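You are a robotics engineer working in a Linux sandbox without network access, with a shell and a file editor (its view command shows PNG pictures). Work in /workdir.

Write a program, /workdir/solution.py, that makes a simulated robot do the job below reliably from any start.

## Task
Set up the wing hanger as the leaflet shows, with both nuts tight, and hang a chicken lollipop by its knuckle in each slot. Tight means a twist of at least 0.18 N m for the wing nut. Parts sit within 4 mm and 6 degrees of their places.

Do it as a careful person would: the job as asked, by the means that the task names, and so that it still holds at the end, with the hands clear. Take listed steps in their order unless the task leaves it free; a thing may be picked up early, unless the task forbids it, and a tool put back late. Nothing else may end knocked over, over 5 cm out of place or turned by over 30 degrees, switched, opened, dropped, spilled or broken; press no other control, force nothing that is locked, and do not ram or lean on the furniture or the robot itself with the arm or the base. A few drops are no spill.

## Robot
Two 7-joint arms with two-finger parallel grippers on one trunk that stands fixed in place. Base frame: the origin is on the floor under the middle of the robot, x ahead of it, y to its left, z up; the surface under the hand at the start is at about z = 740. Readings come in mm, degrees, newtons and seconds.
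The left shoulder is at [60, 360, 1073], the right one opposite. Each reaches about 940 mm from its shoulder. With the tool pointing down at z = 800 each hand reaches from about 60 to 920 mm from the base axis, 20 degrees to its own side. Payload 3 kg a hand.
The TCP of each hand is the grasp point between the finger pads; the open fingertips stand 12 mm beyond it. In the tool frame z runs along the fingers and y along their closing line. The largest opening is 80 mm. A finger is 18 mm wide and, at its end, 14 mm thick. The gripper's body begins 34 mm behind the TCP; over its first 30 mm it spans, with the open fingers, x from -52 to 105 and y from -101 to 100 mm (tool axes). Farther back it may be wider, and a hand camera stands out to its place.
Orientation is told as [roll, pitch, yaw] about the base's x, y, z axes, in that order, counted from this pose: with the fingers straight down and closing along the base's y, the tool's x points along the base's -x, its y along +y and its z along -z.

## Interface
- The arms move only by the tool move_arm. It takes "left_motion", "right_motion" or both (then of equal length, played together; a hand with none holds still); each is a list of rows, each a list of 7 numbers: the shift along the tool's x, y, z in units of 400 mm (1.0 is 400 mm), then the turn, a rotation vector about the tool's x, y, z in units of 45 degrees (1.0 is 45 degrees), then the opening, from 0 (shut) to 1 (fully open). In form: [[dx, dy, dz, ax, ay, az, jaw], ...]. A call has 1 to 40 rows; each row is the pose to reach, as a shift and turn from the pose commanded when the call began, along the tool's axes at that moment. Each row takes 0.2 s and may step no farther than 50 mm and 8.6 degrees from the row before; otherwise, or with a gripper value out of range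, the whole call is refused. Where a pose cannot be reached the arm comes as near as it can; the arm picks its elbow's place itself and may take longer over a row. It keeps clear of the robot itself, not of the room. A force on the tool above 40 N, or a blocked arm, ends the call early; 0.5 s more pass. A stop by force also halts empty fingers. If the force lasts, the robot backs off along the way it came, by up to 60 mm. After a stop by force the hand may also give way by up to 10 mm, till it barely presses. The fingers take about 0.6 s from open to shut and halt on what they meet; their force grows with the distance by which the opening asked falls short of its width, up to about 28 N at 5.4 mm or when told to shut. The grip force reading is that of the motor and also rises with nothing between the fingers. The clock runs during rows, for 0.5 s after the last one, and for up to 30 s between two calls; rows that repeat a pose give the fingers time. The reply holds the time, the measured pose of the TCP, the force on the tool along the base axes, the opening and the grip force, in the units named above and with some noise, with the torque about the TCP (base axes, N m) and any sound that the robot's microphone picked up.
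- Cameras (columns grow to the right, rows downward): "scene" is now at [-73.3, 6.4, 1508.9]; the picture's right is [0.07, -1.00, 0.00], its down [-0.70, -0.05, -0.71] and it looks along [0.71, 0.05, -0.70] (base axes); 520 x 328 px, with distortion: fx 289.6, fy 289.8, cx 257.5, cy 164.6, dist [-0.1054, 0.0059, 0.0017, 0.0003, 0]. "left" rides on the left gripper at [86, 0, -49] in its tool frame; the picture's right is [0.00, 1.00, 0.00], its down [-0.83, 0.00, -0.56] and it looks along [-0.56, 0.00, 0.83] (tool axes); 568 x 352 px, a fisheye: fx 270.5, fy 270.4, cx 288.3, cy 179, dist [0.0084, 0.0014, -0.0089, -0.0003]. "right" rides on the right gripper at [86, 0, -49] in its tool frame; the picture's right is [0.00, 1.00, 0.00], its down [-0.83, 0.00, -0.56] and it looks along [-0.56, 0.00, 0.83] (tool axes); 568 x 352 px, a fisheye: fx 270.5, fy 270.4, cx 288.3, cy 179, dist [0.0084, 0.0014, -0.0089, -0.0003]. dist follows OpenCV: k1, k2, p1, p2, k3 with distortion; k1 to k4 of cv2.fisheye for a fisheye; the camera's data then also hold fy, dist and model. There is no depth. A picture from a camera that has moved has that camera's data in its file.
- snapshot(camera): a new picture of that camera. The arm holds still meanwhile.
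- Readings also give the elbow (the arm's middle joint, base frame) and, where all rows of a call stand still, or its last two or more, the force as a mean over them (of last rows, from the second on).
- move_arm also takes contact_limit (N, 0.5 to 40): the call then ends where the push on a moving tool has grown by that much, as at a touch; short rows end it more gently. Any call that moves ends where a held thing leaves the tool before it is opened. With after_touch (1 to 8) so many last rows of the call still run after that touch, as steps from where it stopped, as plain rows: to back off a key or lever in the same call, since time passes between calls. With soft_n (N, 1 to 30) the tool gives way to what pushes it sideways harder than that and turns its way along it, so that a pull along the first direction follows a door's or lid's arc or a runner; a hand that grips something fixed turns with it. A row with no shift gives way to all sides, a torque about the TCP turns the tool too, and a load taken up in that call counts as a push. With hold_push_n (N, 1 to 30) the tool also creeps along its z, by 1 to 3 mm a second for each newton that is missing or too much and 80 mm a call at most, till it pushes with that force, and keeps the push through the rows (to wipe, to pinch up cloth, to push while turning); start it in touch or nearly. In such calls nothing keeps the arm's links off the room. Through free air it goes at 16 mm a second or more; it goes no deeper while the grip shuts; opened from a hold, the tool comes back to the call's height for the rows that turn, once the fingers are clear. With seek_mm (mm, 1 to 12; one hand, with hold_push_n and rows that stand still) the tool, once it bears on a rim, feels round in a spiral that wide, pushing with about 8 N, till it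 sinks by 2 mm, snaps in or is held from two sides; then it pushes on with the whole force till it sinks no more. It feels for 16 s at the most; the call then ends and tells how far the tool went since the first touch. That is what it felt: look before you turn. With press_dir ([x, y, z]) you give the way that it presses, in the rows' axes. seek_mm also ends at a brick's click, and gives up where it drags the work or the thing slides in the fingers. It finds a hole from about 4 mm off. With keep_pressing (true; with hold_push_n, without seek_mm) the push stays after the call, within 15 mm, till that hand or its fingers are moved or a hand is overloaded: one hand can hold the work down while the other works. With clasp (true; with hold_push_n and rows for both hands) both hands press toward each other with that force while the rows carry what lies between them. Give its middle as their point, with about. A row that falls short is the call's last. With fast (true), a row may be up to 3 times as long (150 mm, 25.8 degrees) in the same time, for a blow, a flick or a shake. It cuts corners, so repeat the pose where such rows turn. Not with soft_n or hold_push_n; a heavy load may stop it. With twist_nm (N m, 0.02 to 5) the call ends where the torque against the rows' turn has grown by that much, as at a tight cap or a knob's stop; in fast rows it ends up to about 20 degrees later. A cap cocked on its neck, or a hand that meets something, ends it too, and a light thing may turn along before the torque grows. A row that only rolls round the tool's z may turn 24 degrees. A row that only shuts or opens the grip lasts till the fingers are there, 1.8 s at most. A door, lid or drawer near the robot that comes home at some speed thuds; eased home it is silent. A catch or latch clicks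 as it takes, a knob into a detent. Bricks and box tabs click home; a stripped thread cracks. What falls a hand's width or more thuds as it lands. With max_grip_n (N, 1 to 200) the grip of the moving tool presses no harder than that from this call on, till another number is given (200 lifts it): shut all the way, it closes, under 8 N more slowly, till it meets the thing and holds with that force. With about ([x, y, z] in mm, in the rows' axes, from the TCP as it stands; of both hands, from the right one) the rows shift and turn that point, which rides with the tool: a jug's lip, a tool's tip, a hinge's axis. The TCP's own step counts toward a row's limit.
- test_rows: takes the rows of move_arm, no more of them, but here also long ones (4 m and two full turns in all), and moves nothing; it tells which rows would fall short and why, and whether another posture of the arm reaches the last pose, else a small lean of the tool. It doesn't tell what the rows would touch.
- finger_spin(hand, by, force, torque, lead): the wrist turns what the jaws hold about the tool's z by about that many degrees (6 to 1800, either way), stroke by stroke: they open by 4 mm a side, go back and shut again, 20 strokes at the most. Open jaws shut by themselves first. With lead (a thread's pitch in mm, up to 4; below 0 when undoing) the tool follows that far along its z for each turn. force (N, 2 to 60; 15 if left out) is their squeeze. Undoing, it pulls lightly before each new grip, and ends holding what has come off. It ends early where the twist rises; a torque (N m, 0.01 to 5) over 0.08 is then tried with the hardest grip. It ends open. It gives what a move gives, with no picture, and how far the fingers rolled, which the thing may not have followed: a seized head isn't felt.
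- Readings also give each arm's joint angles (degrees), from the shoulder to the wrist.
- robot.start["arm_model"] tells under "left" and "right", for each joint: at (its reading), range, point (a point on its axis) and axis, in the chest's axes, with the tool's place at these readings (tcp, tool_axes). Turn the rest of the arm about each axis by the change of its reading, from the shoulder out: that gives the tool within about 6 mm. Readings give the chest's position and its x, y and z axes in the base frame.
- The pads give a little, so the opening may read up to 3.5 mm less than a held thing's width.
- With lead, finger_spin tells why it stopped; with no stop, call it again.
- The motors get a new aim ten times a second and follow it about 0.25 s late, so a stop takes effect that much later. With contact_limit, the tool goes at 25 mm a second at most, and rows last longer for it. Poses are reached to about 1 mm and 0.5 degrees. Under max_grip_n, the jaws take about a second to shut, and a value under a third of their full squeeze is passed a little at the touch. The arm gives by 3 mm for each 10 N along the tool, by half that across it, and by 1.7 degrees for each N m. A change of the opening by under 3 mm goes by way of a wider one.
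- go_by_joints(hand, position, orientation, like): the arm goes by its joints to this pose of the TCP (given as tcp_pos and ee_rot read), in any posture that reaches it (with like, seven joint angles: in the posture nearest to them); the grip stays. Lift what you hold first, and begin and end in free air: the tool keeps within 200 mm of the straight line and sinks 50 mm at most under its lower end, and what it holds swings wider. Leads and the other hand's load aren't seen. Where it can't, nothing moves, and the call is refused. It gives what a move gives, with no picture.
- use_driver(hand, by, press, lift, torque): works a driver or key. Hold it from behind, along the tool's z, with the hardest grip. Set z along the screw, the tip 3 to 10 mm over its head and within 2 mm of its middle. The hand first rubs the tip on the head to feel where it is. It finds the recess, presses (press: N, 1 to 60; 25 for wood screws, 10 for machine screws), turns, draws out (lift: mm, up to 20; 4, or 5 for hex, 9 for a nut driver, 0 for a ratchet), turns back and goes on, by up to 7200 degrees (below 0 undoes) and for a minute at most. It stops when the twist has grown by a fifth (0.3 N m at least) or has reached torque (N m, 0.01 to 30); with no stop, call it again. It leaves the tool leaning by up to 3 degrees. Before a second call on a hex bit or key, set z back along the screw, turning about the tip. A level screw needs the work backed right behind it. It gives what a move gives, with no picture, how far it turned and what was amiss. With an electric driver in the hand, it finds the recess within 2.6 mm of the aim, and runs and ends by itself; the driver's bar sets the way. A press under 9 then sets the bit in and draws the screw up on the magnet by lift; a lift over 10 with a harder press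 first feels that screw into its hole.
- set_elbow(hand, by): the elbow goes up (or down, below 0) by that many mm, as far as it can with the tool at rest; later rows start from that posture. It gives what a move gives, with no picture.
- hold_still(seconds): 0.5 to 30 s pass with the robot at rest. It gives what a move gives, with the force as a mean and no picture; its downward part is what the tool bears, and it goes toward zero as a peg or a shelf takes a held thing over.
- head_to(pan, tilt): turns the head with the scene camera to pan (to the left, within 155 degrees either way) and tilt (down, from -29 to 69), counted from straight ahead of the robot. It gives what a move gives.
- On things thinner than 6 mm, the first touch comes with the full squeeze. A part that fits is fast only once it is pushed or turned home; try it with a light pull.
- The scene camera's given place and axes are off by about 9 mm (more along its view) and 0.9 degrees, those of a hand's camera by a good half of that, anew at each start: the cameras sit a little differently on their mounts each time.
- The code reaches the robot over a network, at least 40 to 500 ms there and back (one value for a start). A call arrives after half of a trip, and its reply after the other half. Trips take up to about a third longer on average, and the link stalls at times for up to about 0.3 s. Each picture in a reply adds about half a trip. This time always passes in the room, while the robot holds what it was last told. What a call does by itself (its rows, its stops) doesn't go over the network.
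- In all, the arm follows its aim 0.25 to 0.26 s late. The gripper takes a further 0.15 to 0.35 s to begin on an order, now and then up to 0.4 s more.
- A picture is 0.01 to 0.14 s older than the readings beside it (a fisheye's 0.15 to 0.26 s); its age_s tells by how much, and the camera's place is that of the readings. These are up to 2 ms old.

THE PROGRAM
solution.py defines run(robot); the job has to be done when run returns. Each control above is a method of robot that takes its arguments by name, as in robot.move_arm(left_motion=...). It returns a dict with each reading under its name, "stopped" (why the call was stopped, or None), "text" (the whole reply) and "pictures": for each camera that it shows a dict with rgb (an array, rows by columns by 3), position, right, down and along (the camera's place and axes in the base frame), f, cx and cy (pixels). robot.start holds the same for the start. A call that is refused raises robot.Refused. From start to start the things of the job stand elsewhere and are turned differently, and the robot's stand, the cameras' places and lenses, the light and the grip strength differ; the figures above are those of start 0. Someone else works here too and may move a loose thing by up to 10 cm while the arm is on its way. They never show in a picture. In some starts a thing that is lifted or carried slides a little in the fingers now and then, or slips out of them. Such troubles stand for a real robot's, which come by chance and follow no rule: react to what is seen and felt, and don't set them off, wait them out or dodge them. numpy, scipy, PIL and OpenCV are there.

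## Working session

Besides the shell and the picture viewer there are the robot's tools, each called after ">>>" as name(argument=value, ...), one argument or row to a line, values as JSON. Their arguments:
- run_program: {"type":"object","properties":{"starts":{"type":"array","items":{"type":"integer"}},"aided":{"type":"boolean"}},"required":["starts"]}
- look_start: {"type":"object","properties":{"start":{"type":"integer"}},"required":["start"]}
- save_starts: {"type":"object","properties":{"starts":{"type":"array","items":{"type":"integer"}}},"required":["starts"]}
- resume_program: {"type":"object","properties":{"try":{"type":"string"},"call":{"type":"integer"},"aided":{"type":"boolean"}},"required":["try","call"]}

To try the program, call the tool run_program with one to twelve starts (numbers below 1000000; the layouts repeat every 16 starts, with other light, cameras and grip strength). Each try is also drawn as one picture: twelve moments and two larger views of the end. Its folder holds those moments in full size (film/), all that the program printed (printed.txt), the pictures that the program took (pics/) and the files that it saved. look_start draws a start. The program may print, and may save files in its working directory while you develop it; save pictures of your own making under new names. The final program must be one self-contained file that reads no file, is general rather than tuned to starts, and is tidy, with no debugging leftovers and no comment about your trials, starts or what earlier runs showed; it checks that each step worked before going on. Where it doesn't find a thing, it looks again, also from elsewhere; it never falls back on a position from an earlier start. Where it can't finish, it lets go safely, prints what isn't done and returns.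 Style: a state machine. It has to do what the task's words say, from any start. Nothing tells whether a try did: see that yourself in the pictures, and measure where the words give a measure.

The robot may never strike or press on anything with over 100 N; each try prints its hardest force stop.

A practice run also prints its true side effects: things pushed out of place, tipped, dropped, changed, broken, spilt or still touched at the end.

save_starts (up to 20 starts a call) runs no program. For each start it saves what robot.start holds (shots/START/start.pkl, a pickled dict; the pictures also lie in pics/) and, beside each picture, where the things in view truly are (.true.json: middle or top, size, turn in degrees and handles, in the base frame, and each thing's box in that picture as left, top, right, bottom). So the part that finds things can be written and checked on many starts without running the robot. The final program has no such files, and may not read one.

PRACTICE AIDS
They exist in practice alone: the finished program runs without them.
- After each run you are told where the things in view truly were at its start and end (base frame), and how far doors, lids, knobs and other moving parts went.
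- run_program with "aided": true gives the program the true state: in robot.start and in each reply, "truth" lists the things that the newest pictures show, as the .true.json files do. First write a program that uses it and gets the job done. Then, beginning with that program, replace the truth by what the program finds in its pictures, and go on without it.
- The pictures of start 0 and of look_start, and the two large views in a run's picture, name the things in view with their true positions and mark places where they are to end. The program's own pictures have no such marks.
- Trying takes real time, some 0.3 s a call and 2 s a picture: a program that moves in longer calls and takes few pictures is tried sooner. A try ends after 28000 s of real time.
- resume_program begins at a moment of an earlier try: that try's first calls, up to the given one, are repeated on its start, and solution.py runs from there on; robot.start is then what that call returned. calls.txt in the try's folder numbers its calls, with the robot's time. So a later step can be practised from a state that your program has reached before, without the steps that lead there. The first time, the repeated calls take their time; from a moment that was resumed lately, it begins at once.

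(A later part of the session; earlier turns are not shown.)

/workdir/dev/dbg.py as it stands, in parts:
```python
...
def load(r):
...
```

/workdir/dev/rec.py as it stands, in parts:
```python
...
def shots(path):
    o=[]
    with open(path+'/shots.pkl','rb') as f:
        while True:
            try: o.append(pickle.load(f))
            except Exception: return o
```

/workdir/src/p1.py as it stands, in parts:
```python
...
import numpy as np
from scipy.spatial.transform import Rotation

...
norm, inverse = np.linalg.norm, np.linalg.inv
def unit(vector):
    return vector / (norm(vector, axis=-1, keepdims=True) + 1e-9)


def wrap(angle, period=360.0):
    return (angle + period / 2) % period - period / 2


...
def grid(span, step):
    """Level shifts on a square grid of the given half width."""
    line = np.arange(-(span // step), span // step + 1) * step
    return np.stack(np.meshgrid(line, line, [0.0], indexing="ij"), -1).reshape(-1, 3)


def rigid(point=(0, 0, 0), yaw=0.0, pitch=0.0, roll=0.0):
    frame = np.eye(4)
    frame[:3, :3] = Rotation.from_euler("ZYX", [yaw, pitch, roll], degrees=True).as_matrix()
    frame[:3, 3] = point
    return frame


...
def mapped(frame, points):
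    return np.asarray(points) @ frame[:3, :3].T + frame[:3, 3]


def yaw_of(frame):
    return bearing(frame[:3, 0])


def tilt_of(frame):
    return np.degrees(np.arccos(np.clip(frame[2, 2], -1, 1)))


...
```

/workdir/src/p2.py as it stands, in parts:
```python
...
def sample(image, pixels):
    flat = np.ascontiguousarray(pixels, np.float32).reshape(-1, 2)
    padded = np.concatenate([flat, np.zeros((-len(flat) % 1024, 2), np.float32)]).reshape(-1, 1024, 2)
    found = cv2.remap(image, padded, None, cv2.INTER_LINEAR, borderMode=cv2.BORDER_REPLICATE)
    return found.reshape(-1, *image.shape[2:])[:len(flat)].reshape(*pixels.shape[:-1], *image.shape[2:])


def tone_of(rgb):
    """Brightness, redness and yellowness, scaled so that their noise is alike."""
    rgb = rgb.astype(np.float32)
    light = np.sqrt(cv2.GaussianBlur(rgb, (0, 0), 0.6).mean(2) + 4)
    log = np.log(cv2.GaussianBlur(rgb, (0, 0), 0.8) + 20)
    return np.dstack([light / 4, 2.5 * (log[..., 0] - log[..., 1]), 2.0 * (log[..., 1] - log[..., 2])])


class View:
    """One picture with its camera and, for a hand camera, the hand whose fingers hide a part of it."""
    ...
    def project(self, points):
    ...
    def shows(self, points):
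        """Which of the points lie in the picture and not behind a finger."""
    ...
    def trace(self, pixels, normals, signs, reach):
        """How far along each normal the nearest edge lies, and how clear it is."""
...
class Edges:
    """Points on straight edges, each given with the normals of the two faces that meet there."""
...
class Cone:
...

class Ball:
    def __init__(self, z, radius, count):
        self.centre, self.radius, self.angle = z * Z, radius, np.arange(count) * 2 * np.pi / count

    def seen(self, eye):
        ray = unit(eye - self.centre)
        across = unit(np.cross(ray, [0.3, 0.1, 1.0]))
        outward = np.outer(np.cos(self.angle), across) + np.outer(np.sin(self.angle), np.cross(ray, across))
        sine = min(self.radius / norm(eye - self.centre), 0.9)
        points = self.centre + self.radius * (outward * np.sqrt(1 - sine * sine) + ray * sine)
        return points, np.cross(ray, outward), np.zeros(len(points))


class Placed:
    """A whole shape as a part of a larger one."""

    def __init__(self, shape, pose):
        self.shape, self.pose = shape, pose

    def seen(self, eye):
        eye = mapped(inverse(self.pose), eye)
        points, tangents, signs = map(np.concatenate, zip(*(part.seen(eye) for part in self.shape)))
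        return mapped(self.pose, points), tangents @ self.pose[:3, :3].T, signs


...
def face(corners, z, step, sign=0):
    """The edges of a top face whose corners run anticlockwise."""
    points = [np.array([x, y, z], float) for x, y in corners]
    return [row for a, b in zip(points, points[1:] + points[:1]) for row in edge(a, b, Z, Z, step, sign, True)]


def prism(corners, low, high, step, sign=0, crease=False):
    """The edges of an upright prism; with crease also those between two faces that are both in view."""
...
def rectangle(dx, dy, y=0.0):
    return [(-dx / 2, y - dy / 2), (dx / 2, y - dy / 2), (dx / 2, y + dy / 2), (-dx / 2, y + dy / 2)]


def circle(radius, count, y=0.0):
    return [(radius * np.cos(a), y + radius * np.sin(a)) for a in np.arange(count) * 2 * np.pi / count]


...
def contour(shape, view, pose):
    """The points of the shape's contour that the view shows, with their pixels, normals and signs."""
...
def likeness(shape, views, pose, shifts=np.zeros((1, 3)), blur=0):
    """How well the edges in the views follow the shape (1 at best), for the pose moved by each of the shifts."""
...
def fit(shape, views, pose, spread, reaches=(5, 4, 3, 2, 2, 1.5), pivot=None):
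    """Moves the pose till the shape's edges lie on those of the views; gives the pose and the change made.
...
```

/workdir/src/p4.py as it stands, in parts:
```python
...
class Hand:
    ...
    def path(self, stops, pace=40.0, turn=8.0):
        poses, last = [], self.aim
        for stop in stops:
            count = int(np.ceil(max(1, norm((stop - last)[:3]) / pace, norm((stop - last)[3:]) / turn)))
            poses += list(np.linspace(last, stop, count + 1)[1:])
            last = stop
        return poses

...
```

```bash
cd /workdir; for r in runs/016_*; do echo $r; cut -c1-110 $r/log.txt | sed 's/np.float64//g' | grep -v scene; done
cat > dev/d2.py <<'E'
import sys,glob,time,pickle,os; sys.path[:0]=['/workdir/src','/workdir/dev']
from p4 import *
from rec import shots
from PIL import Image, ImageDraw
np.set_printoptions(precision=1,suppress=True,linewidth=200)
def sheet(ims,out,cols=5):
    ims=[Image.fromarray(i) if isinstance(i,np.ndarray) else i for i in ims]
    w=max(i.width for i in ims); h=max(i.height for i in ims); W=Image.new('RGB',(w*cols,h*((len(ims)+cols-1)//cols)))
    for k,i in enumerate(ims): W.paste(i,((k%cols)*w,(k//cols)*h))
    W.save('/workdir/v/'+out)
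def mk(d): return View(d) if d['cam']=='scene' else View(d,d['mount'],d['pose'],d['gap'])
def draw(v,items=(),centre=None,r=None,size=360,label=''):
    if centre is None: M=np.array([[-1.,0,v.size[0]-1],[0,-1,v.size[1]-1]])*size/360; wh=tuple((v.size*size/360).astype(int))
    else:
        u=v.project(np.array(centre[:3],float)); k=size/2/(r*v.focal[0]/np.linalg.norm(np.array(centre[:3])-v.eye))
        M=np.array([[-k,0,size/2+u[0]*k],[0,-k,size/2+u[1]*k]]); wh=(size,size)
    if not v.fisheye: M=-M; M[:,2]+=wh
    im=Image.fromarray(cv2.warpAffine(np.clip(v.rgb*1.25,0,255).astype(np.uint8),M,wh,flags=cv2.INTER_CUBIC)); D=ImageDraw.Draw(im)
    for (shape,pose),col in zip(items,[(0,255,0),(255,0,255),(0,255,255),(0,0,255)]*19):
        if pose is None: continue
        p,uv,n,s=contour(shape,v,pose)
        for q in uv@M[:,:2].T+M[:,2]: D.ellipse([q[0]-.7,q[1]-.7,q[0]+.7,q[1]+.7],fill=col)
    D.text((2,2),label,fill=(255,255,0)); return im
def tr(d,name,near=None):
    o=[t for t in d['truth'] if name in t['name']]
    if near is None: return o
    return min(o,key=lambda t:np.linalg.norm(np.array(t['centre'])[:len(near)]-near)) if o else None
def panof(S): return np.mean([t['centre'] for t in tr(S[0],'hanger post')],0)+[10,-215,-58]
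def runs(p): return sorted(glob.glob('/workdir/runs/%s_*'%p))
def pairs(S,key):
    D=[d for d in S if d['tag'].startswith(key)]; return list(zip(D[::2],D[1::2]))
E
cat > dev/t10.py <<'E'
from d2 import *
ims=[]
for r,z in (('18',[1,2,3]),('30',[3,5,6]),('31',[3,4,5])):
    S=shots('/workdir/runs/016_start'+r); P=pairs(S,'zone')
    ims+=[draw(mk(P[k][0]),label=r+P[k][0]['tag']) for k in z]
sheet(ims,'a.png',3)
E
python3 dev/t10.py
```

```text
runs/016_start16
first [  0.7 -14.2   0. ]
right [-0.3 -0.2 -0.3] 0.025202440858516677 [-2.8 -0.9 -8.4 -0.   0.1 -0. ] [(0.88), (0.86
left [ 0.6 -0.1  0.3] 0.09813724935007193 [-3.7  0.5  5.5  0.4 -0.2 -0.3] [(0.81), (0.76),
runs/016_start18
first [-0.7 11.8  0. ]
right [-0.3 -0.2 -0.2] 0.06657043397419744 [-2.3 -0.8 11.3 -0.1 -0.6 -0.4] [(0.86), (0.78)
left [-0.1 -0.8 -0.1] 0.12213445586342965 [ 3.9 -2.3  8.1 -0.4  0.2 -0.4] [(0.86), (0.86),
runs/016_start19
first [ 8.7 -0.   0. ]
right [0.3 0.  0.2] 0.014079255178021216 [-5.1 -5.9 -7.4  0.1  0.3  0.6] [(0.87), (0.86), 
left [ 0.5 -0.2  0.2] 0.03368988509419367 [ -0.4  -3.  -11.8  -0.3  -0.1  -0.3] [(0.83), (
runs/016_start21
first [-18.   -2.4   0. ]
right [0.5 0.7 0.2] -0.17174738098800243 [ 3.6  1.1  3.7 -0.  -0.1 -0.7] [(0.84), (0.82), 
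left [-0.2  0.9 -0.5] 0.09232172198579303 [-2.3 -3.5  1.6 -0.6  0.2  0.3] [(0.88), (0.86),
runs/016_start25
first [-15.9  -2.5   0. ]
right [0.2 0.5 0.2] -0.02182589512342523 [-0.3  1.4 -5.1  0.1  0.1 -0.1] [(0.86), (0.83), 
left [-0.1  0.2  0.8] 0.10632619299353344 [ 0.8  0.7  1.  -0.1  0.2 -0.4] [(0.87), (0.86),
runs/016_start26
first [-4.7 -4.   0. ]
right [ 0.   0.2 -0.7] -0.031225436230188777 [ 6.3  1.   4.3 -0.4 -0.5  0.3] [(0.86), (0.8
left [0.4 0.  0.3] 0.006029993145345988 [ 9.1  0.  -5.2 -0.1 -0.2 -0.3] [(0.88), (0.87), n
runs/016_start30
first [-17.6  -4.3   0. ]
right [0.3 0.2 0.2] -0.11525673575382729 [ 0.9 -0.9  4.8  0.2  0.   0.5] [(0.85), (0.85), 
left [-0.2 -0.1  0.2] -0.07193615051883746 [-1.9  3.2 11.1 -0.5  0.2  0.2] [(0.83), (0.81)
runs/016_start31
first [1.7 7.6 0. ]
right [0.4 0.5 0.3] -0.044076077268489604 [-1.8 -0.2  8.4  0.   0.   0.4] [(0.84), (0.86),
left [-0.1  0.5  0.3] 0.03941702445831866 [ 0.8 -5.  -0.2 -0.1 -0.2 -0.3] [(0.83), (0.81),
```

View /workdir/v/a.png

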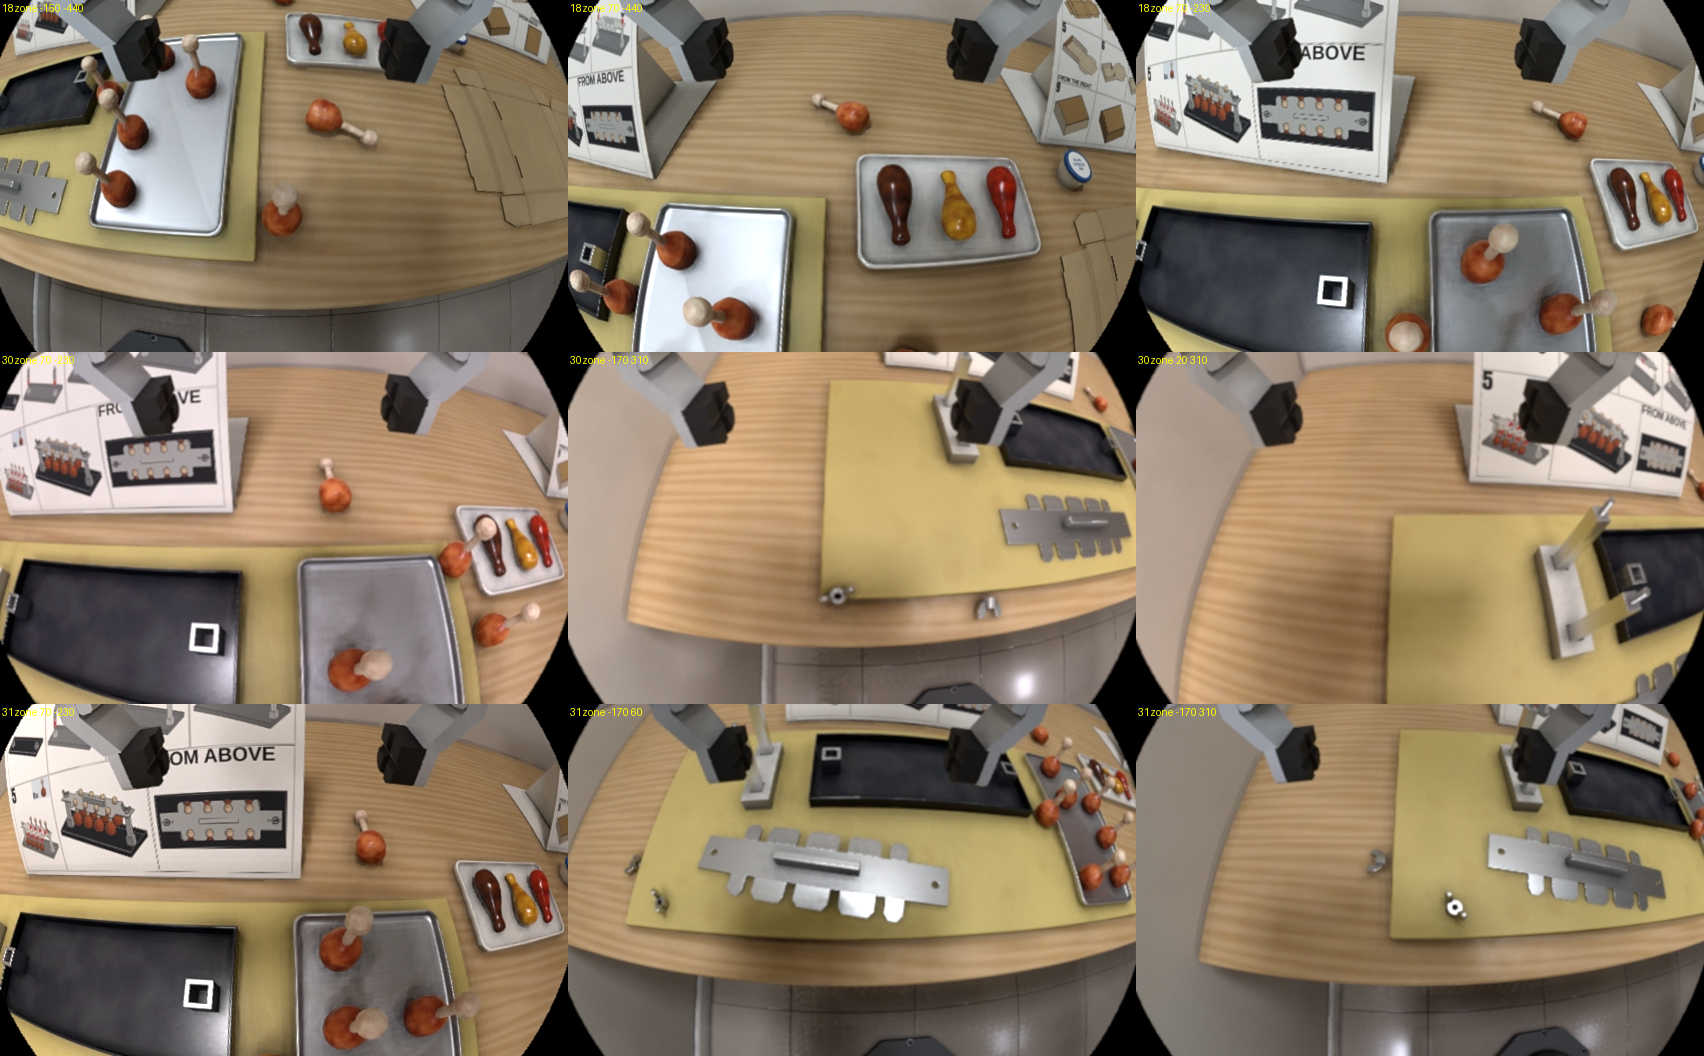

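```bash
cd /workdir; cat > dev/t10.py <<'E'
from d2 import *
ims=[]
for r in runs('016'):
    S=shots(r)
    for a,b in pairs(S,'close'):
        w=a['tag'].split(); t=tr(a,w[1],np.array(w[2:],float)) or tr(b,w[1],np.array(w[2:],float))
        if t and t['tilt']>20:
            print(r[-2:],t['name'],t['centre'],t['yaw'],t['tilt'],t['foot_top_z'])
            ims+=[draw(mk(d),(),t['centre'],55 if 'lol' in w[1] else 25,size=250,label=r[-2:]) for d in(a,b)]
sheet(ims,'a.png',6)
E
python3 dev/t10.py
```

```text
16 wing nut [615.0, 459.0, 747.0] 179.0 96 [734.0, 759.0]
18 chicken lollipop [605.0, -512.0, 754.0] -36.0 99 [723.0, 785.0]
18 chicken lollipop [902.0, -427.0, 754.0] -38.0 99 [727.0, 781.0]
21 chicken lollipop [421.0, -402.0, 754.0] 9.0 98 [723.0, 785.0]
25 wing nut [470.0, 414.0, 747.0] 180.0 96 [734.0, 759.0]
26 chicken lollipop [588.0, -398.0, 754.0] 137.0 99 [727.0, 781.0]
30 chicken lollipop [866.0, -236.0, 754.0] 93.0 99 [726.0, 781.0]
30 wing nut [443.0, 222.0, 747.0] 89.0 96 [734.0, 759.0]
31 chicken lollipop [872.0, -184.0, 754.0] -79.0 98 [723.0, 785.0]
31 wing nut [544.0, 506.0, 747.0] 174.0 96 [734.0, 759.0]
```

View /workdir/v/a.png

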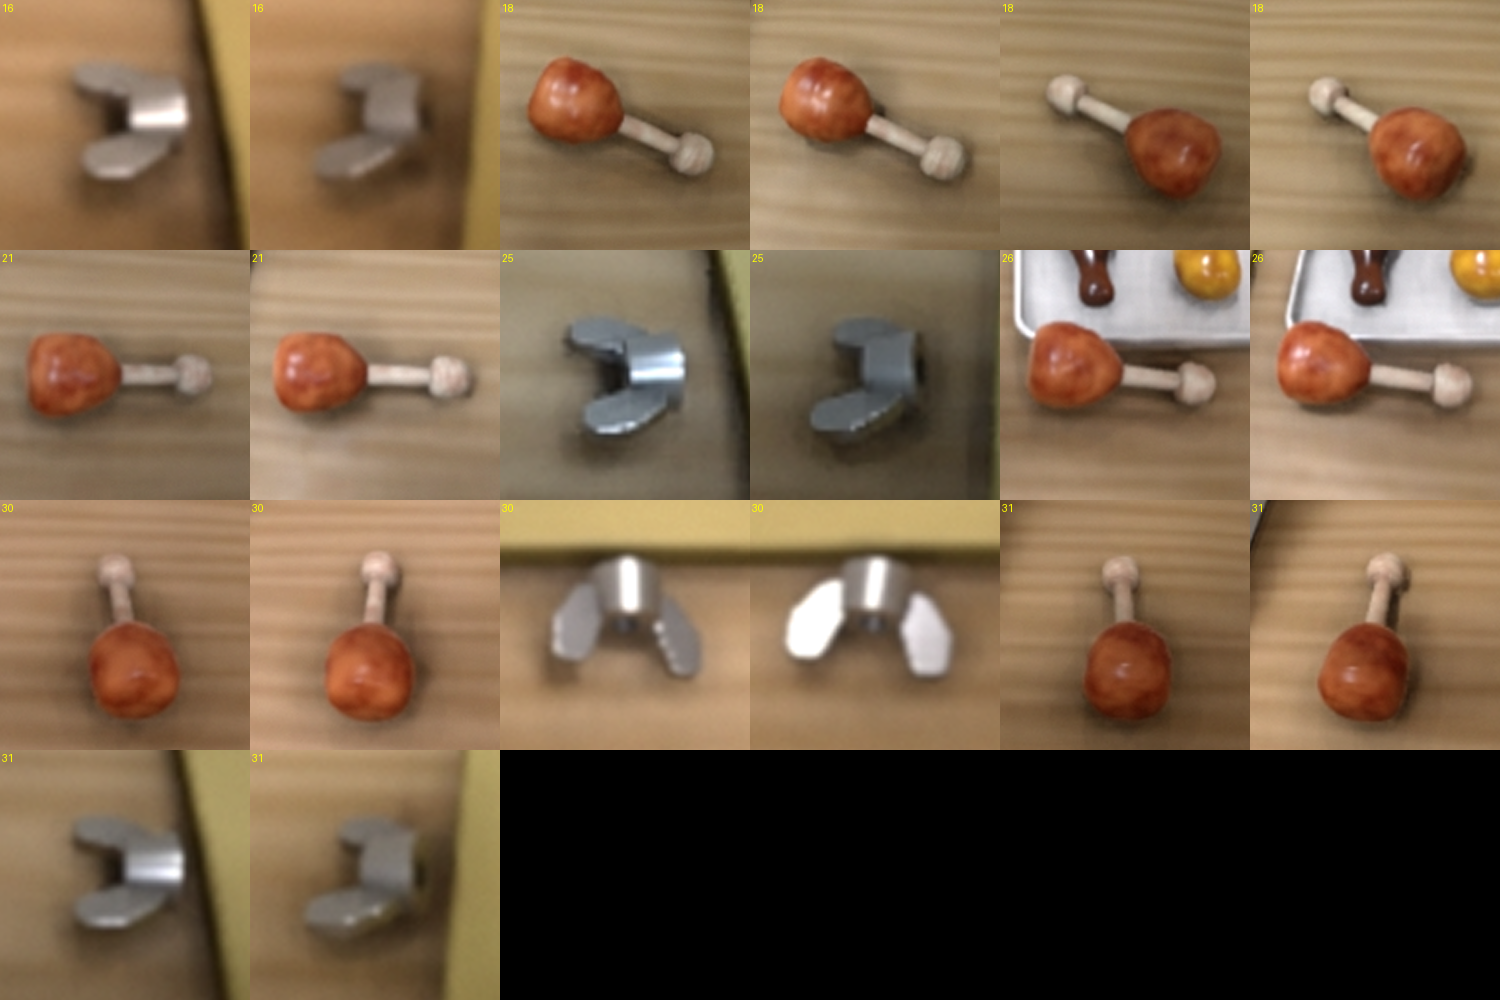

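```bash
cd /workdir/src; python3 - <<'E'
s=open('p2.py').read()
a=s.index('class Ball:'); b=s.index('class Placed:')
s=s[:a]+'''class Bulb:
    """A convex body of revolution, given by radii at heights."""

    def __init__(self, heights, radii, count):
        self.z = np.linspace(heights[0], heights[-1], 60)
        self.r = np.interp(self.z, heights, radii)
        self.angle = np.arange(count) * 2 * np.pi / count

    def seen(self, eye):
        ray = eye - self.z.mean() * Z
        across = unit(np.cross(ray, [0.3, 0.1, 1.0]))
        outward = np.outer(np.cos(self.angle), across) + np.outer(np.sin(self.angle), np.cross(unit(ray), across))
        normals = outward + unit(ray) * self.r.max() / norm(ray)
        i = (np.outer(norm(normals[:, :2], axis=1), self.r) + np.outer(normals[:, 2], self.z)).argmax(1)
        points = unit(normals * [1, 1, 0]) * self.r[i, None] + self.z[i, None] * Z
        return points, np.cross(unit(ray), outward), np.zeros(len(points))


'''+s[b:]
open('p2.py','w').write(s)
E
cat > p3.py <<'E'
from p2 import *


# ---------------------------------------------------------------------------------------------------- the things

POST_Y, SLOT_YS = 125.0, (69.0, 23.0, -23.0, -69.0)
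BOARD_THICKNESS = 10.0


def pan_shape():
    sockets = [row for y, (size, sign) in product((POST_Y, -POST_Y), ((22.5, -1), (15.3, 1)))
               for row in face(rectangle(size, size, y), 32.2, 3.8, sign)]
    return [Edges(prism(rectangle(130, 300), 1.5, 18, 7, sign=1) + sockets)]


def post_shape():
    return [Edges(prism(rectangle(13.7, 13.7), 0, 100, 4, crease=True) + face(circle(3, 8), 117, 9)),
            Cone(3, 102, 3, 116, 7)]


def rail_shape():
    cuts = [-93.0] + [y + side * 5.4 for y in SLOT_YS[::-1] for side in (-1, 1)] + [93.0]
    half = [(21.8, -140)]
    for a, b in zip(cuts[::2], cuts[1::2]):
        half += [(21.8, a), (39.4, a), (44, a + 4.6), (44, b - 4.6), (39.4, b), (21.8, b)]
    half += [(21.8, 140)]
    holes = face(circle(4.3, 8, POST_Y), 4, 9) + face(circle(4.3, 8, -POST_Y), 4, 9)
    return [Edges(face(half + [(-x, -y) for x, y in half], 4, 6) + holes)]


def nut_shape():
    outline = [(7.6, 3), (10.1, 4), (16.3, 10.4), (16.3, 17.3), (14.3, 20.3), (10.3, 20.3), (8, 17.9), (6.5, 10.5)]
    wing = [Edges([row for row in prism(outline, -1.8, 1.8, 2.2, crease=True) if row[0][0] > 7.3 or row[0][1] > 10.5])]
    foot = [row for row in prism(circle(8, 20), 0, 1, 9, crease=True) if row[0][2] == 0]
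    top = [row for row in prism(circle(6.9, 18), 9, 11, 9, crease=True) if row[0][2] == 11 and abs(row[0][1]) > 1.5]
    return [Edges(foot + top + face(circle(3.3, 9), 11, 9)), Cone(8, 0, 6.9, 11, 4),
            Placed(wing, rigid(roll=90)), Placed(wing, rigid(yaw=180, roll=90))]


def lollipop_shape(meat=(11, 15.5, 17.5, 18, 17, 13.5, 9, 5), knuckle=(4, 7.5, 9, 7.5, 3)):
    return [Bulb((0, 3, 9, 15, 22, 30, 37, 41), meat, 28), Cone(4.15, 43, 4.15, 66, 8),
            Bulb((66.5, 69.5, 75, 80.5, 84), knuckle, 20)]


def balls_along(a, b, radius):
    """Overlapping balls (x, y, z, radius) from one point to another."""
    return np.linspace((*a, radius), (*b, radius), 2 + int(norm(np.subtract(b, a)) / (1.2 * radius)))


def lying(tilt, height, middle, spin=0.0):
    """A pose of rest with the thing's axis tilted toward x and its middle over the origin."""
    return rigid((-middle * np.sin(np.radians(tilt)), 0, height), 0, tilt) @ rigid(yaw=spin)


@dataclass(eq=False)
class Kind:
    """What is known of a kind of thing. Its z runs up from its foot; the jaws close on it along its y."""
    name: str
    shape: list
    balls: np.ndarray   # the room that it takes
    rests: list         # the ways it can rest on a level surface, each with the yaws worth trying
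    middle: float       # the height of the point that stands out in a picture
    grip: float         # the height of the grasp point
    width: float        # between the jaws
    opening: float      # of the jaws before the grasp and after it
    period: float       # the turn after which it is the same again, 0 if it is round
    likeness: float     # the least likeness that counts as seeing it


POST = Kind("post", post_shape(), balls_along((0, 0, 8), (0, 0, 110), 10),
            [(rigid(), range(0, 90, 15)), (lying(90, 7, 55), range(0, 360, 6))], 55, 88, 14, 40, 90, 0.3)
RAIL = Kind("rail", rail_shape(),
            np.vstack([balls_along((x, -y, z), (x, y, z), 10)
                       for x, y, z in ((-36, 85, 0), (-13, 132, 0), (13, 132, 0), (36, 85, 0), (0, 40, 13))]),
            [(rigid(), range(0, 180, 4))], 4, 19.5, 10, 40, 180, 0.35)
NUT = Kind("nut", nut_shape(), balls_along((-8, 0, 10), (8, 0, 10), 11),
           [(rigid(), range(0, 180, 15))] + [(lying(tilt, height, 9, spin), range(0, 360, 15))
                                             for tilt, height, spin in ((96, 8, 77), (96, 8, 103), (117, 10.5, 90))],
           9, 23.5, 3.5, 28, 180, 0.22)
LOLLIPOP = Kind("lollipop", lollipop_shape(), np.array([(0, 0, 18, 19), (0, 0, 46, 8), (0, 0, 60, 6), (0, 0, 75, 9.5)]),
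                [(rigid(), [0]), (lying(99, 20.9, 18), range(0, 360, 6))], 18, 79, 16, 34, 0, 0.4)
PAN_SHAPE = pan_shape()


@dataclass(eq=False)
class Thing:
    kind: Kind
    pose: np.ndarray

    @property
    def middle(self):
        return mapped(self.pose, self.kind.middle * Z)

    @property
    def upright(self):
        return tilt_of(self.pose) < 25

    @property
    def balls(self):
        return np.c_[mapped(self.pose, self.kind.balls[:, :3]), self.kind.balls[:, 3]]


# ---------------------------------------------------------------------------------------------------- finding

def find_pan(view, centre, span):
    """The pose of the dark oblong within span of the centre that best matches the pan, or None."""
    light = np.log(cv2.GaussianBlur(view.rgb, (0, 0), 1).mean(2, dtype=np.float32) + 8)
    places = grid(span, 10) + centre + 10 * Z
    inside = grid(40, 20) * [1, 3, 0]
    sides = [np.linspace(a, b, 7) for a, b in (((-85, -130, 0), (-85, 130, 0)), ((90, -130, 0), (90, 130, 0)),
                                               ((-50, 170, 0), (50, 170, 0)), ((-50, -170, 0), (50, -170, 0)))]
    best, pose = 0.3, None
    for yaw in range(-90, 90, 6):
        dark, *around = (sample(light, view.project(places[:, None] + mapped(rigid(yaw=yaw), points))).mean(1)
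                         for points in (inside, *sides))
        contrast = (np.min(around, 0) + np.mean(around, 0)) / 2 - dark
        if contrast.max() > best:
            best, pose = contrast.max(), rigid(places[contrast.argmax()] - 10 * Z, yaw)
    return None if pose is None else fit(PAN_SHAPE, [view], pose, [15, 15, 0, 0, 0, 5])[0]


def blobs(kind, views, centre, span):
    """Places around the centre where something of a nut's or a lollipop's size stands out in all views."""
    step, size = (1.5, 31) if kind is NUT else (3.0, 41)
    points = grid(span + 30, step) + centre + (kind.middle - 4) * Z
    points = points.reshape(2 * (int(np.sqrt(len(points))),) + (3,))
    maps = []
    for view in views:
        rgb = sample(view.rgb, view.project(points))
        rest = tone_of(rgb) - tone_of(cv2.medianBlur(rgb, size))
        salience = np.minimum(norm(rest, axis=2), 1.0) if kind is NUT else rest[..., 1]
        maps.append(cv2.GaussianBlur(salience * view.shows(points), (0, 0), 3.5))
    salience = np.min(maps, 0)
    peaks = (salience == cv2.dilate(salience, np.ones((15, 15)))) & (salience > (0.15 if kind is NUT else 0.3))
    peaks &= np.abs(points - centre)[..., :2].max(2) <= span
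    return points[peaks][np.argsort(-salience[peaks])]


def refine(kind, views, pose, spread=4.0):
    """Fits a thing to the views; gives its likeness and the thing."""
    thing = Thing(kind, pose)
    lean = 0.0 if thing.upright else 6.0
    pose, _ = fit(kind.shape, views, pose, [spread, spread, spread, lean, lean, 8], pivot=rigid(thing.middle))
    return likeness(kind.shape, views, pose)[0], Thing(kind, pose)


def recognise(kind, views, point, span, heights):
    """The thing of this kind that best matches the views within span of the point, with its likeness."""
    step = 2.0 if kind is NUT else 4.0
    shifts, guesses = grid(span, step), []
    for (rest, yaws), height in product(kind.rests, heights):
        found = []
        for yaw in yaws:
            pose = rigid((*point[:2], height), yaw) @ rest
            scores = likeness(kind.shape, views, pose, shifts, step / 2)
            found.append((scores.max(), rigid(shifts[scores.argmax()]) @ pose))
        guesses += sorted(found, key=lambda guess: -guess[0])[:2]
    guesses.sort(key=lambda guess: -guess[0])
    return max((refine(kind, views, pose) for _, pose in guesses[:4]), key=lambda found: found[0])
E
cat > ../dev/t11.py <<'E'
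from d2 import *
K={'nut':NUT,'lollipop':LOLLIPOP,'post':POST,'rail':RAIL}
def cmp(th,T):
    c=mapped(th.pose,{'nut':10,'lollipop':42,'post':58.5,'rail':11}[th.kind.name]*Z); T=[t for t in T if th.kind.name in t['name']]
    if not T: return None,np.full(3,999.)
    t=min(T,key=lambda t:norm(c-t['centre'])); return t,c-t['centre']
if __name__=='__main__':
  out={}
  for r in runs('016'):
    S=shots(r)
    for a,b in pairs(S,'close'):
        w=a['tag'].split(); k=K[w[1]]; V=[mk(a),mk(b)]; c=np.array(w[2:],float); t0=time.time()
        if k is LOLLIPOP: B=blobs(k,V,np.r_[c,750],40); c=B[0]
        s,th=recognise(k,V,c+[2,-2,0][:len(c)],8,(740,751)); t,e=cmp(th,a['truth']+b['truth'])
        dy=wrap(yaw_of(th.pose)-t['yaw']-(90 if k is RAIL else 0),k.period) if k.period and th.upright else 0
        out.setdefault((k.name,t['tilt']>20),[]).append((r[-2:],round(s,2),e,round(dy,1),round(tilt_of(th.pose)),round(time.time()-t0,1)))
  for k,v in out.items():
    E=np.array([x[2] for x in v]); print(k,len(v),'err mean',E.mean(0),'sd',E.std(0),'max',np.abs(E).max(0),'like',sorted(float(x[1]) for x in v),'dyaw',[float(x[3]) for x in v] if not k[1] else [x[4] for x in v],'t',v[0][5])
E
cd ..; python3 dev/t11.py
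```

```text
('lollipop', False) 16 err mean [-0.4  0.2  1.4] sd [0.6 0.3 1.2] max [1.5 0.8 2.7] like [0.46, 0.48, 0.5, 0.5, 0.51, 0.52, 0.53, 0.53, 0.57, 0.57, 0.57, 0.57, 0.57, 0.57, 0.6, 0.61] dyaw [0.0, 0.0, 0.0, 0.0, 0.0, 0.0, 0.0, 0.0, 0.0, 0.0, 0.0, 0.0, 0.0, 0.0, 0.0, 0.0] t 0.5
('post', False) 16 err mean [-0.3 -0.   1.1] sd [0.5 0.4 0.5] max [1.  0.8 2.1] like [0.34, 0.34, 0.34, 0.35, 0.36, 0.37, 0.37, 0.38, 0.38, 0.38, 0.39, 0.4, 0.41, 0.41, 0.42, 0.45] dyaw [0.4, -0.1, 0.3, 0.3, 0.4, -0.5, 0.2, -0.1, 0.6, 0.5, -0.5, -0.6, 0.4, -0.5, 0.3, 0.2] t 0.5
('rail', False) 8 err mean [-0.1 -0.1  0.7] sd [0.4 0.4 0.4] max [0.6 0.8 1.1] like [0.75, 0.75, 0.76, 0.76, 0.76, 0.77, 0.79, 0.8] dyaw [0.1, 0.5, 0.0, 0.2, -0.1, 0.0, -0.1, -0.1] t 0.3
('nut', False) 12 err mean [-0.2 -0.1  0.2] sd [0.5 0.4 0.3] max [1.  0.8 0.9] like [0.35, 0.36, 0.37, 0.38, 0.4, 0.44, 0.44, 0.45, 0.46, 0.46, 0.47, 0.48] dyaw [-0.7, -0.6, -0.4, -0.2, -0.2, 0.4, 0.2, -0.3, 0.2, -0.4, -0.2, -0.5] t 0.6
('nut', True) 4 err mean [ 0.6 -0.2  0.3] sd [1.  0.7 0.4] max [2.2 1.5 0.8] like [0.26, 0.31, 0.33, 0.4] dyaw [100, 95, 94, 94] t 0.7
('lollipop', True) 6 err mean [ 0.5  0.3 -0.4] sd [0.7 0.7 1. ] max [1.4 1.7 1.6] like [0.54, 0.56, 0.56, 0.57, 0.58, 0.58] dyaw [101, 98, 99, 101, 99, 96] t 0.5
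```

```bash
cd /workdir; cat > dev/t12.py <<'E'
from t11 import *
D=[]
for r in runs('016'):
    S=shots(r)
    for n,(a,b) in enumerate(pairs(S,'close lol')):
        w=a['tag'].split(); k=LOLLIPOP; V=[mk(a),mk(b)]; c=blobs(k,V,np.r_[np.array(w[2:],float),750],40)[0]
        s,th=recognise(k,V,c,8,(740,751)); t,e=cmp(th,a['truth']+b['truth'])
        if t['tilt']>20 or n==0: th.pose[:3,3]-=e; D.append((V,th.pose))
def shape(q): return [Bulb((q[16],3,9,15,22,30,37,41),q[:8],40),Cone(q[13],43,q[13],66,8),Bulb(np.array((66.5,69.5,75,80.5,q[15]))+q[14],q[8:13],28)]
def cost(q):
    sh=shape(q); o=[]
    for V,p in D:
        for v in V:
            pts,px,n,sg=contour(sh,v,p); d,w=v.trace(px,n,sg,2); o.append(np.sum(w*np.log(1+(d/.6)**2))/w.sum())
    return np.mean(o)
q=np.array([11,15.5,17.5,18,17,13.5,9,5,4,7.5,9,7.5,3,4.15,0,84,0.])
for st in(.6,.4,.3,.2):
    for k in range(len(q)):
        f=[cost(q+np.eye(len(q))[k]*st*j) for j in(-1,0,1)]; den=f[0]-2*f[1]+f[2]
        q[k]+=st*np.clip(.5*(f[0]-f[2])/den if den>0 else 2*np.sign(f[0]-f[2]),-1.5,1.5)
    print(q,round(f[1],3))
sheet([draw(V[0],[(shape(q),p)],mapped(p,42*Z),55,size=300) for V,p in D[:10]],'a.png',5)
E
python3 dev/t12.py
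```

```text
[11.2 15.6 18.4 17.7 17.9 14.4  8.1  5.9  4.9  8.3  9.1  8.4  3.9  4.  -0.  83.9  0.2] 0.922
[11.3 15.3 18.5 18.3 18.  14.5  8.1  5.9  4.6  7.7  9.1  8.2  4.1  4.  -0.1 84.5  0.1] 0.917
[11.4 15.3 18.5 17.9 18.  14.5  8.1  6.3  4.6  7.8  9.1  8.2  3.6  4.  -0.4 84.5  0.2] 0.911
[11.3 15.3 18.5 17.9 18.  14.8  8.1  6.6  4.5  7.7  9.2  8.4  3.9  4.  -0.1 84.2  0.2] 0.915
```

View /workdir/v/a.png

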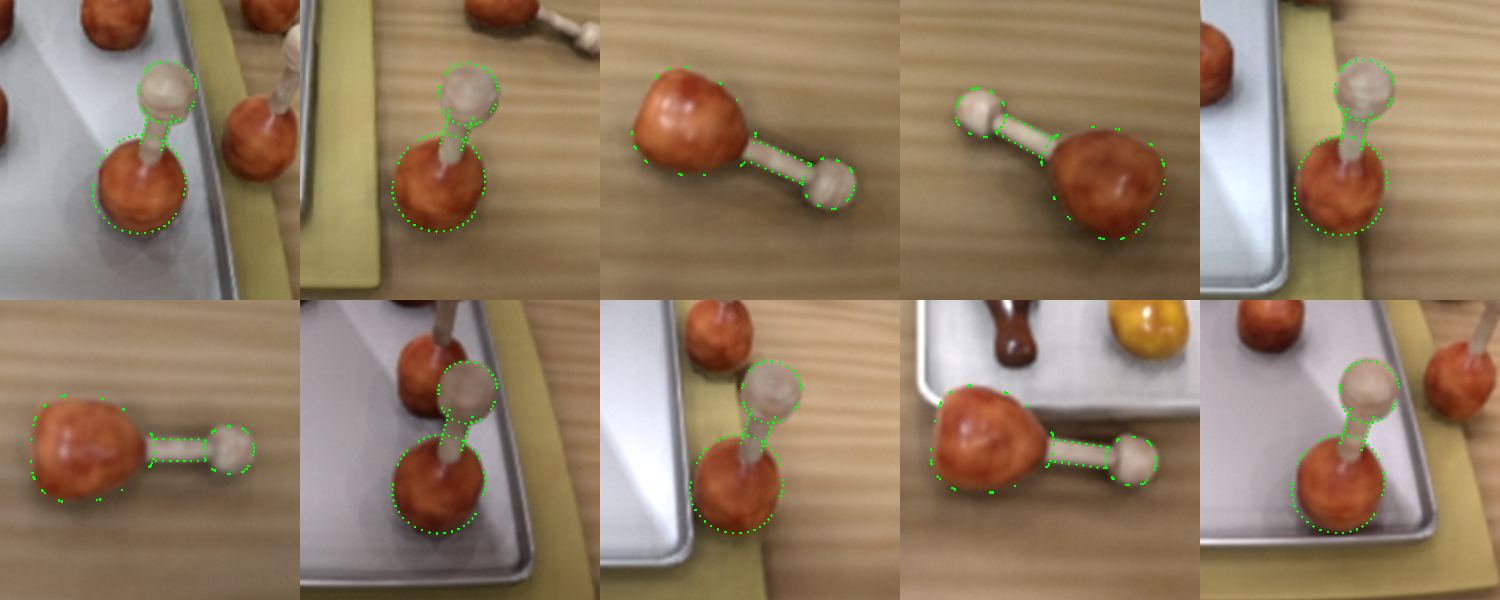

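```bash
cd /workdir; python3 - <<'E'
s=open('src/p2.py').read()
s=s.replace("self.r = np.interp(self.z, heights, radii)","self.r = CubicSpline(heights, radii)(self.z)")
open('src/p2.py','w').write(s)
s=open('src/p1.py').read()
s=s.replace("from scipy.spatial","from scipy.interpolate import CubicSpline\nfrom scipy.spatial")
open('src/p1.py','w').write(s)
s=open('src/p3.py').read()
a=s.index('def lollipop_shape'); b=s.index('def balls_along')
s=s[:a]+'''def lollipop_shape():
    meat = Bulb((0, 3, 9, 15, 22, 30, 37, 41), (11.5, 14.9, 17.3, 17.7, 16.8, 13.6, 8.7, 5), 28)
    knuckle = Bulb((66.5, 69.5, 75, 80.5, 84), (4.2, 7.5, 9, 7.8, 3.8), 20)
    return [meat, Cone(4, 43, 4, 66, 8), knuckle]


'''+s[b:]
open('src/p3.py','w').write(s)
E
cat > dev/t13.py <<'E'
from t11 import *
for r in runs('016')[int(sys.argv[1])::2]:
    S=shots(r); P=panof(S); ALL={}
    for d in S:
        for t in d['truth']: ALL[tuple(t['centre'])]=t
    ALL=list(ALL.values()); best={}; FP=[]; t0=time.time(); nb=0
    for a,b in pairs(S,'zone'):
        z=np.array(a['tag'].split()[1:],float); V=[mk(a),mk(b)]; c=P+[*z,0]
        for k in (NUT,LOLLIPOP):
            if k is NUT and a['cam']=='right' and z[1]<-300: continue
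            for i,p in enumerate(blobs(k,V,c,170)[:10]):
                nb+=1; s,th=recognise(k,V,p,8,(740,751)); t,e=cmp(th,ALL)
                if norm(e)<8 and th.upright==(t['tilt']<20): best.setdefault(tuple(t['centre']),[]).append((round(s,2),i))
                else: FP.append((k.name[0],round(float(s),2),(th.middle-[*P[:2],0]).round().tolist(),int(norm(e))))
    print(r[-2:],'t',round(time.time()-t0),nb,'nut',[[(float(x),i) for x,i in best.get(tuple(t['centre']),[])] for t in ALL if 'nut' in t['name']],'lol',[float(max(best.get(tuple(t['centre']),[(0,0)]))[0]) for t in ALL if 'lol' in t['name']])
    for n in 'nl': print('   FP',sorted([f for f in FP if f[0]==n],key=lambda f:-f[1])[:3])
E
python3 dev/t11.py | grep lol | cut -c1-230; (python3 dev/t13.py 0 > /tmp/a.txt & python3 dev/t13.py 1 > /tmp/b.txt; wait); cat /tmp/a.txt /tmp/b.txt
```

```text
('lollipop', False) 16 err mean [-0.4  0.2  1. ] sd [0.6 0.3 0.6] max [1.6 0.9 1.9] like [0.5, 0.51, 0.53, 0.53, 0.54, 0.56, 0.56, 0.57, 0.59, 0.6, 0.6, 0.61, 0.61, 0.62, 0.64, 0.65] dyaw [0.0, 0.0, 0.0, 0.0, 0.0, 0.0, 0.0, 0.0, 0
('lollipop', True) 6 err mean [ 0.3  0.3 -0. ] sd [0.9 0.7 1.1] max [1.4 1.6 1.8] like [0.56, 0.56, 0.56, 0.56, 0.59, 0.6] dyaw [102, 99, 99, 97, 99, 97] t 0.5
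16 t 46 69 nut [[(0.27, 7), (0.41, 1)], [(0.23, 4)]] lol [0.6, 0.54, 0.61, 0.53, 0.55, 0.58, 0.5, 0.6]
   FP [('n', 0.3, [-1.0, -402.0, 758.0], 653), ('n', 0.26, [-26.0, -307.0, 761.0], 554), ('n', 0.26, [-35.0, -235.0, 758.0], 484)]
   FP [('l', 0.57, [70.0, -509.0, 758.0], 137), ('l', 0.52, [113.0, -575.0, 753.0], 185), ('l', 0.44, [113.0, -447.0, 751.0], 97)]
19 t 43 69 nut [[(0.35, 0)], [(0.37, 2)]] lol [0.54, 0.61, 0.58, 0.57, 0.56, 0.57, 0.66, 0.62]
   FP [('n', 0.26, [-181.0, 40.0, 757.0], 213), ('n', 0.25, [52.0, -370.0, 759.0], 670), ('n', 0.25, [-177.0, 60.0, 748.0], 195)]
   FP [('l', 0.57, [71.0, -509.0, 758.0], 150), ('l', 0.47, [114.0, -447.0, 752.0], 93), ('l', 0.46, [114.0, -575.0, 758.0], 208)]
25 t 47 67 nut [[(0.4, 1)], [(0.29, 8)]] lol [0.61, 0.58, 0.56, 0.61, 0.49, 0.55, 0.64, 0.47]
   FP [('n', 0.3, [-199.0, -182.0, 761.0], 440), ('n', 0.25, [-197.0, -171.0, 762.0], 431), ('n', 0.25, [35.0, -284.0, 761.0], 605)]
   FP [('l', 0.51, [114.0, -573.0, 753.0], 288), ('l', 0.49, [71.0, -508.0, 761.0], 230), ('l', 0.45, [114.0, -446.0, 752.0], 172)]
30 t 45 69 nut [[(0.5, 1)], [(0.36, 3)]] lol [0.61, 0.5, 0.52, 0.53, 0.51, 0.63, 0.63, 0.45]
   FP [('n', 0.27, [-35.0, -239.0, 748.0], 495), ('n', 0.25, [-187.0, -306.0, 761.0], 520), ('n', 0.25, [146.0, -251.0, 763.0], 601)]
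   FP [('l', 0.5, [113.0, -574.0, 753.0], 198), ('l', 0.47, [114.0, -446.0, 751.0], 91), ('l', 0.43, [68.0, -507.0, 768.0], 145)]
18 t 46 67 nut [[(0.45, 1)], [(0.42, 2)]] lol [0.5, 0.58, 0.66, 0.54, 0.57, 0.6, 0.62, 0.58]
   FP [('n', 0.26, [23.0, -238.0, 763.0], 476), ('n', 0.26, [-55.0, 209.0, 761.0], 112), ('n', 0.25, [1.0, -121.0, 744.0], 361)]
   FP [('l', 0.52, [70.0, -510.0, 758.0], 173), ('l', 0.49, [112.0, -574.0, 754.0], 191), ('l', 0.45, [114.0, -447.0, 751.0], 145)]
21 t 38 67 nut [[(0.46, 1)], [(0.45, 2)]] lol [0.6, 0.48, 0.53, 0.48, 0.53, 0.55, 0.48, 0.54]
   FP [('n', 0.28, [-8.0, -302.0, 755.0], 553), ('n', 0.27, [-53.0, -400.0, 758.0], 644), ('n', 0.25, [-161.0, -219.0, 758.0], 463)]
   FP [('l', 0.57, [70.0, -508.0, 759.0], 163), ('l', 0.53, [-45.0, -403.0, 758.0], 38), ('l', 0.52, [114.0, -574.0, 751.0], 214)]
26 t 46 68 nut [[(0.42, 1)], [(0.36, 2)]] lol [0.5, 0.57, 0.63, 0.58, 0.56, 0.61, 0.59, 0.53]
   FP [('n', 0.28, [-21.0, -273.0, 759.0], 546), ('n', 0.27, [-179.0, 67.0, 753.0], 179), ('n', 0.25, [-186.0, 114.0, 756.0], 132)]
   FP [('l', 0.55, [70.0, -508.0, 759.0], 99), ('l', 0.49, [111.0, -573.0, 754.0], 138), ('l', 0.44, [114.0, -447.0, 750.0], 82)]
31 t 44 68 nut [[(0.39, 3)], [(0.26, 8)]] lol [0.63, 0.64, 0.6, 0.49, 0.52, 0.62, 0.64, 0.55]
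   FP [('n', 0.26, [-165.0, -316.0, 757.0], 632), ('n', 0.25, [-192.0, 66.0, 747.0], 251), ('n', 0.24, [151.0, -288.0, 759.0], 696)]
   FP [('l', 0.55, [70.0, -508.0, 759.0], 236), ('l', 0.47, [112.0, -573.0, 755.0], 287), ('l', 0.45, [114.0, -446.0, 752.0], 184)]
```

```bash
cd /workdir; cat > dev/t14.py <<'E'
from t11 import *
out=[]
for r in runs('016')[int(sys.argv[1])::2]:
    S=shots(r); P=panof(S); ALL={}
    for d in S:
        for t in d['truth']: ALL[tuple(t['centre'])]=t
    ALL=list(ALL.values())
    for n,(a,b) in enumerate(pairs(S,'zone')):
        z=np.array(a['tag'].split()[1:],float); V=[mk(a),mk(b)]; c=P+[*z,0]
        for k in (NUT,LOLLIPOP):
            for i,p in enumerate(blobs(k,V,c,170)[:12]):
                s,th=recognise(k,V,p,8,(740,751)); t,e=cmp(th,ALL); ok=norm(e)<8 and th.upright==(t['tilt']<20)
                if s<(.18 if k is NUT else .3) and not ok: continue
                col=lambda pts: np.array([sample(v.tone,v.project(pts)) for v in V])
                if k is NUT: f=dict(ins=col(mapped(th.pose,[(0,0,3),(0,0,7),(11,0,9),(-11,0,9),(12.5,0,15),(-12.5,0,15)])),out=col(th.middle+[(x,y,-8) for x,y in circle(27,16)]))
                else: f=dict(ins=col(mapped(th.pose,[(0,0,10),(0,0,18),(6,0,14),(-6,0,14),(0,6,14),(0,-6,14),(0,0,56),(0,0,62),(0,0,75),(0,0,78)])),parts=[likeness([q],V,th.pose)[0] for q in k.shape])
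                out.append(dict(run=r[-2:],zone=n,kind=k.name,ok=ok,s=s,rank=i,pos=th.middle-[*P[:2],0],up=th.upright,e=norm(e),**f))
pickle.dump(out,open('/tmp/c%s.pkl'%sys.argv[1],'wb'))
E
(python3 dev/t14.py 0 & python3 dev/t14.py 1; wait); cat > dev/t15.py <<'E'
from d2 import *
C=sum((pickle.load(open('/tmp/c%d.pkl'%i,'rb')) for i in(0,1)),[])
import matplotlib; matplotlib.use('Agg'); import matplotlib.pyplot as pl
f,A=pl.subplots(2,3,figsize=(15,9))
for c in C:
    col='g' if c['ok'] else 'r'; m='o' if c['up'] else 'x'
    if c['kind']=='nut':
        w=lambda t:t[...,1]+t[...,2]; o=w(c['out']); i=w(c['ins'])
        A[0,0].plot(c['s'],(np.percentile(o,25,axis=1)-np.median(i,1)).mean(),col+m); A[0,1].plot(np.median(i),np.percentile(o,25),col+m); A[0,2].plot(np.median(c['ins'][...,1]),np.median(c['ins'][...,2]),col+m)
    else:
        i=c['ins']; me=np.median(i[:,:6],(0,1)); kn=np.median(i[:,6:],(0,1))
        A[1,0].plot(c['s'],me[1]-kn[1],col+m); A[1,1].plot(me[1],me[2],col+m); A[1,2].plot(min(c['parts']),me[1]-i[:,6:,1].mean(0).max(),col+m)
pl.tight_layout(); pl.savefig('v/a.png',dpi=80)
E
python3 dev/t15.py
```

```text
Traceback (most recent call last):
  File "/workdir/dev/t15.py", line 3, in <module>
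    import matplotlib; matplotlib.use('Agg'); import matplotlib.pyplot as pl
    ^^^^^^^^^^^^^^^^^
ModuleNotFoundError: No module named 'matplotlib'
```

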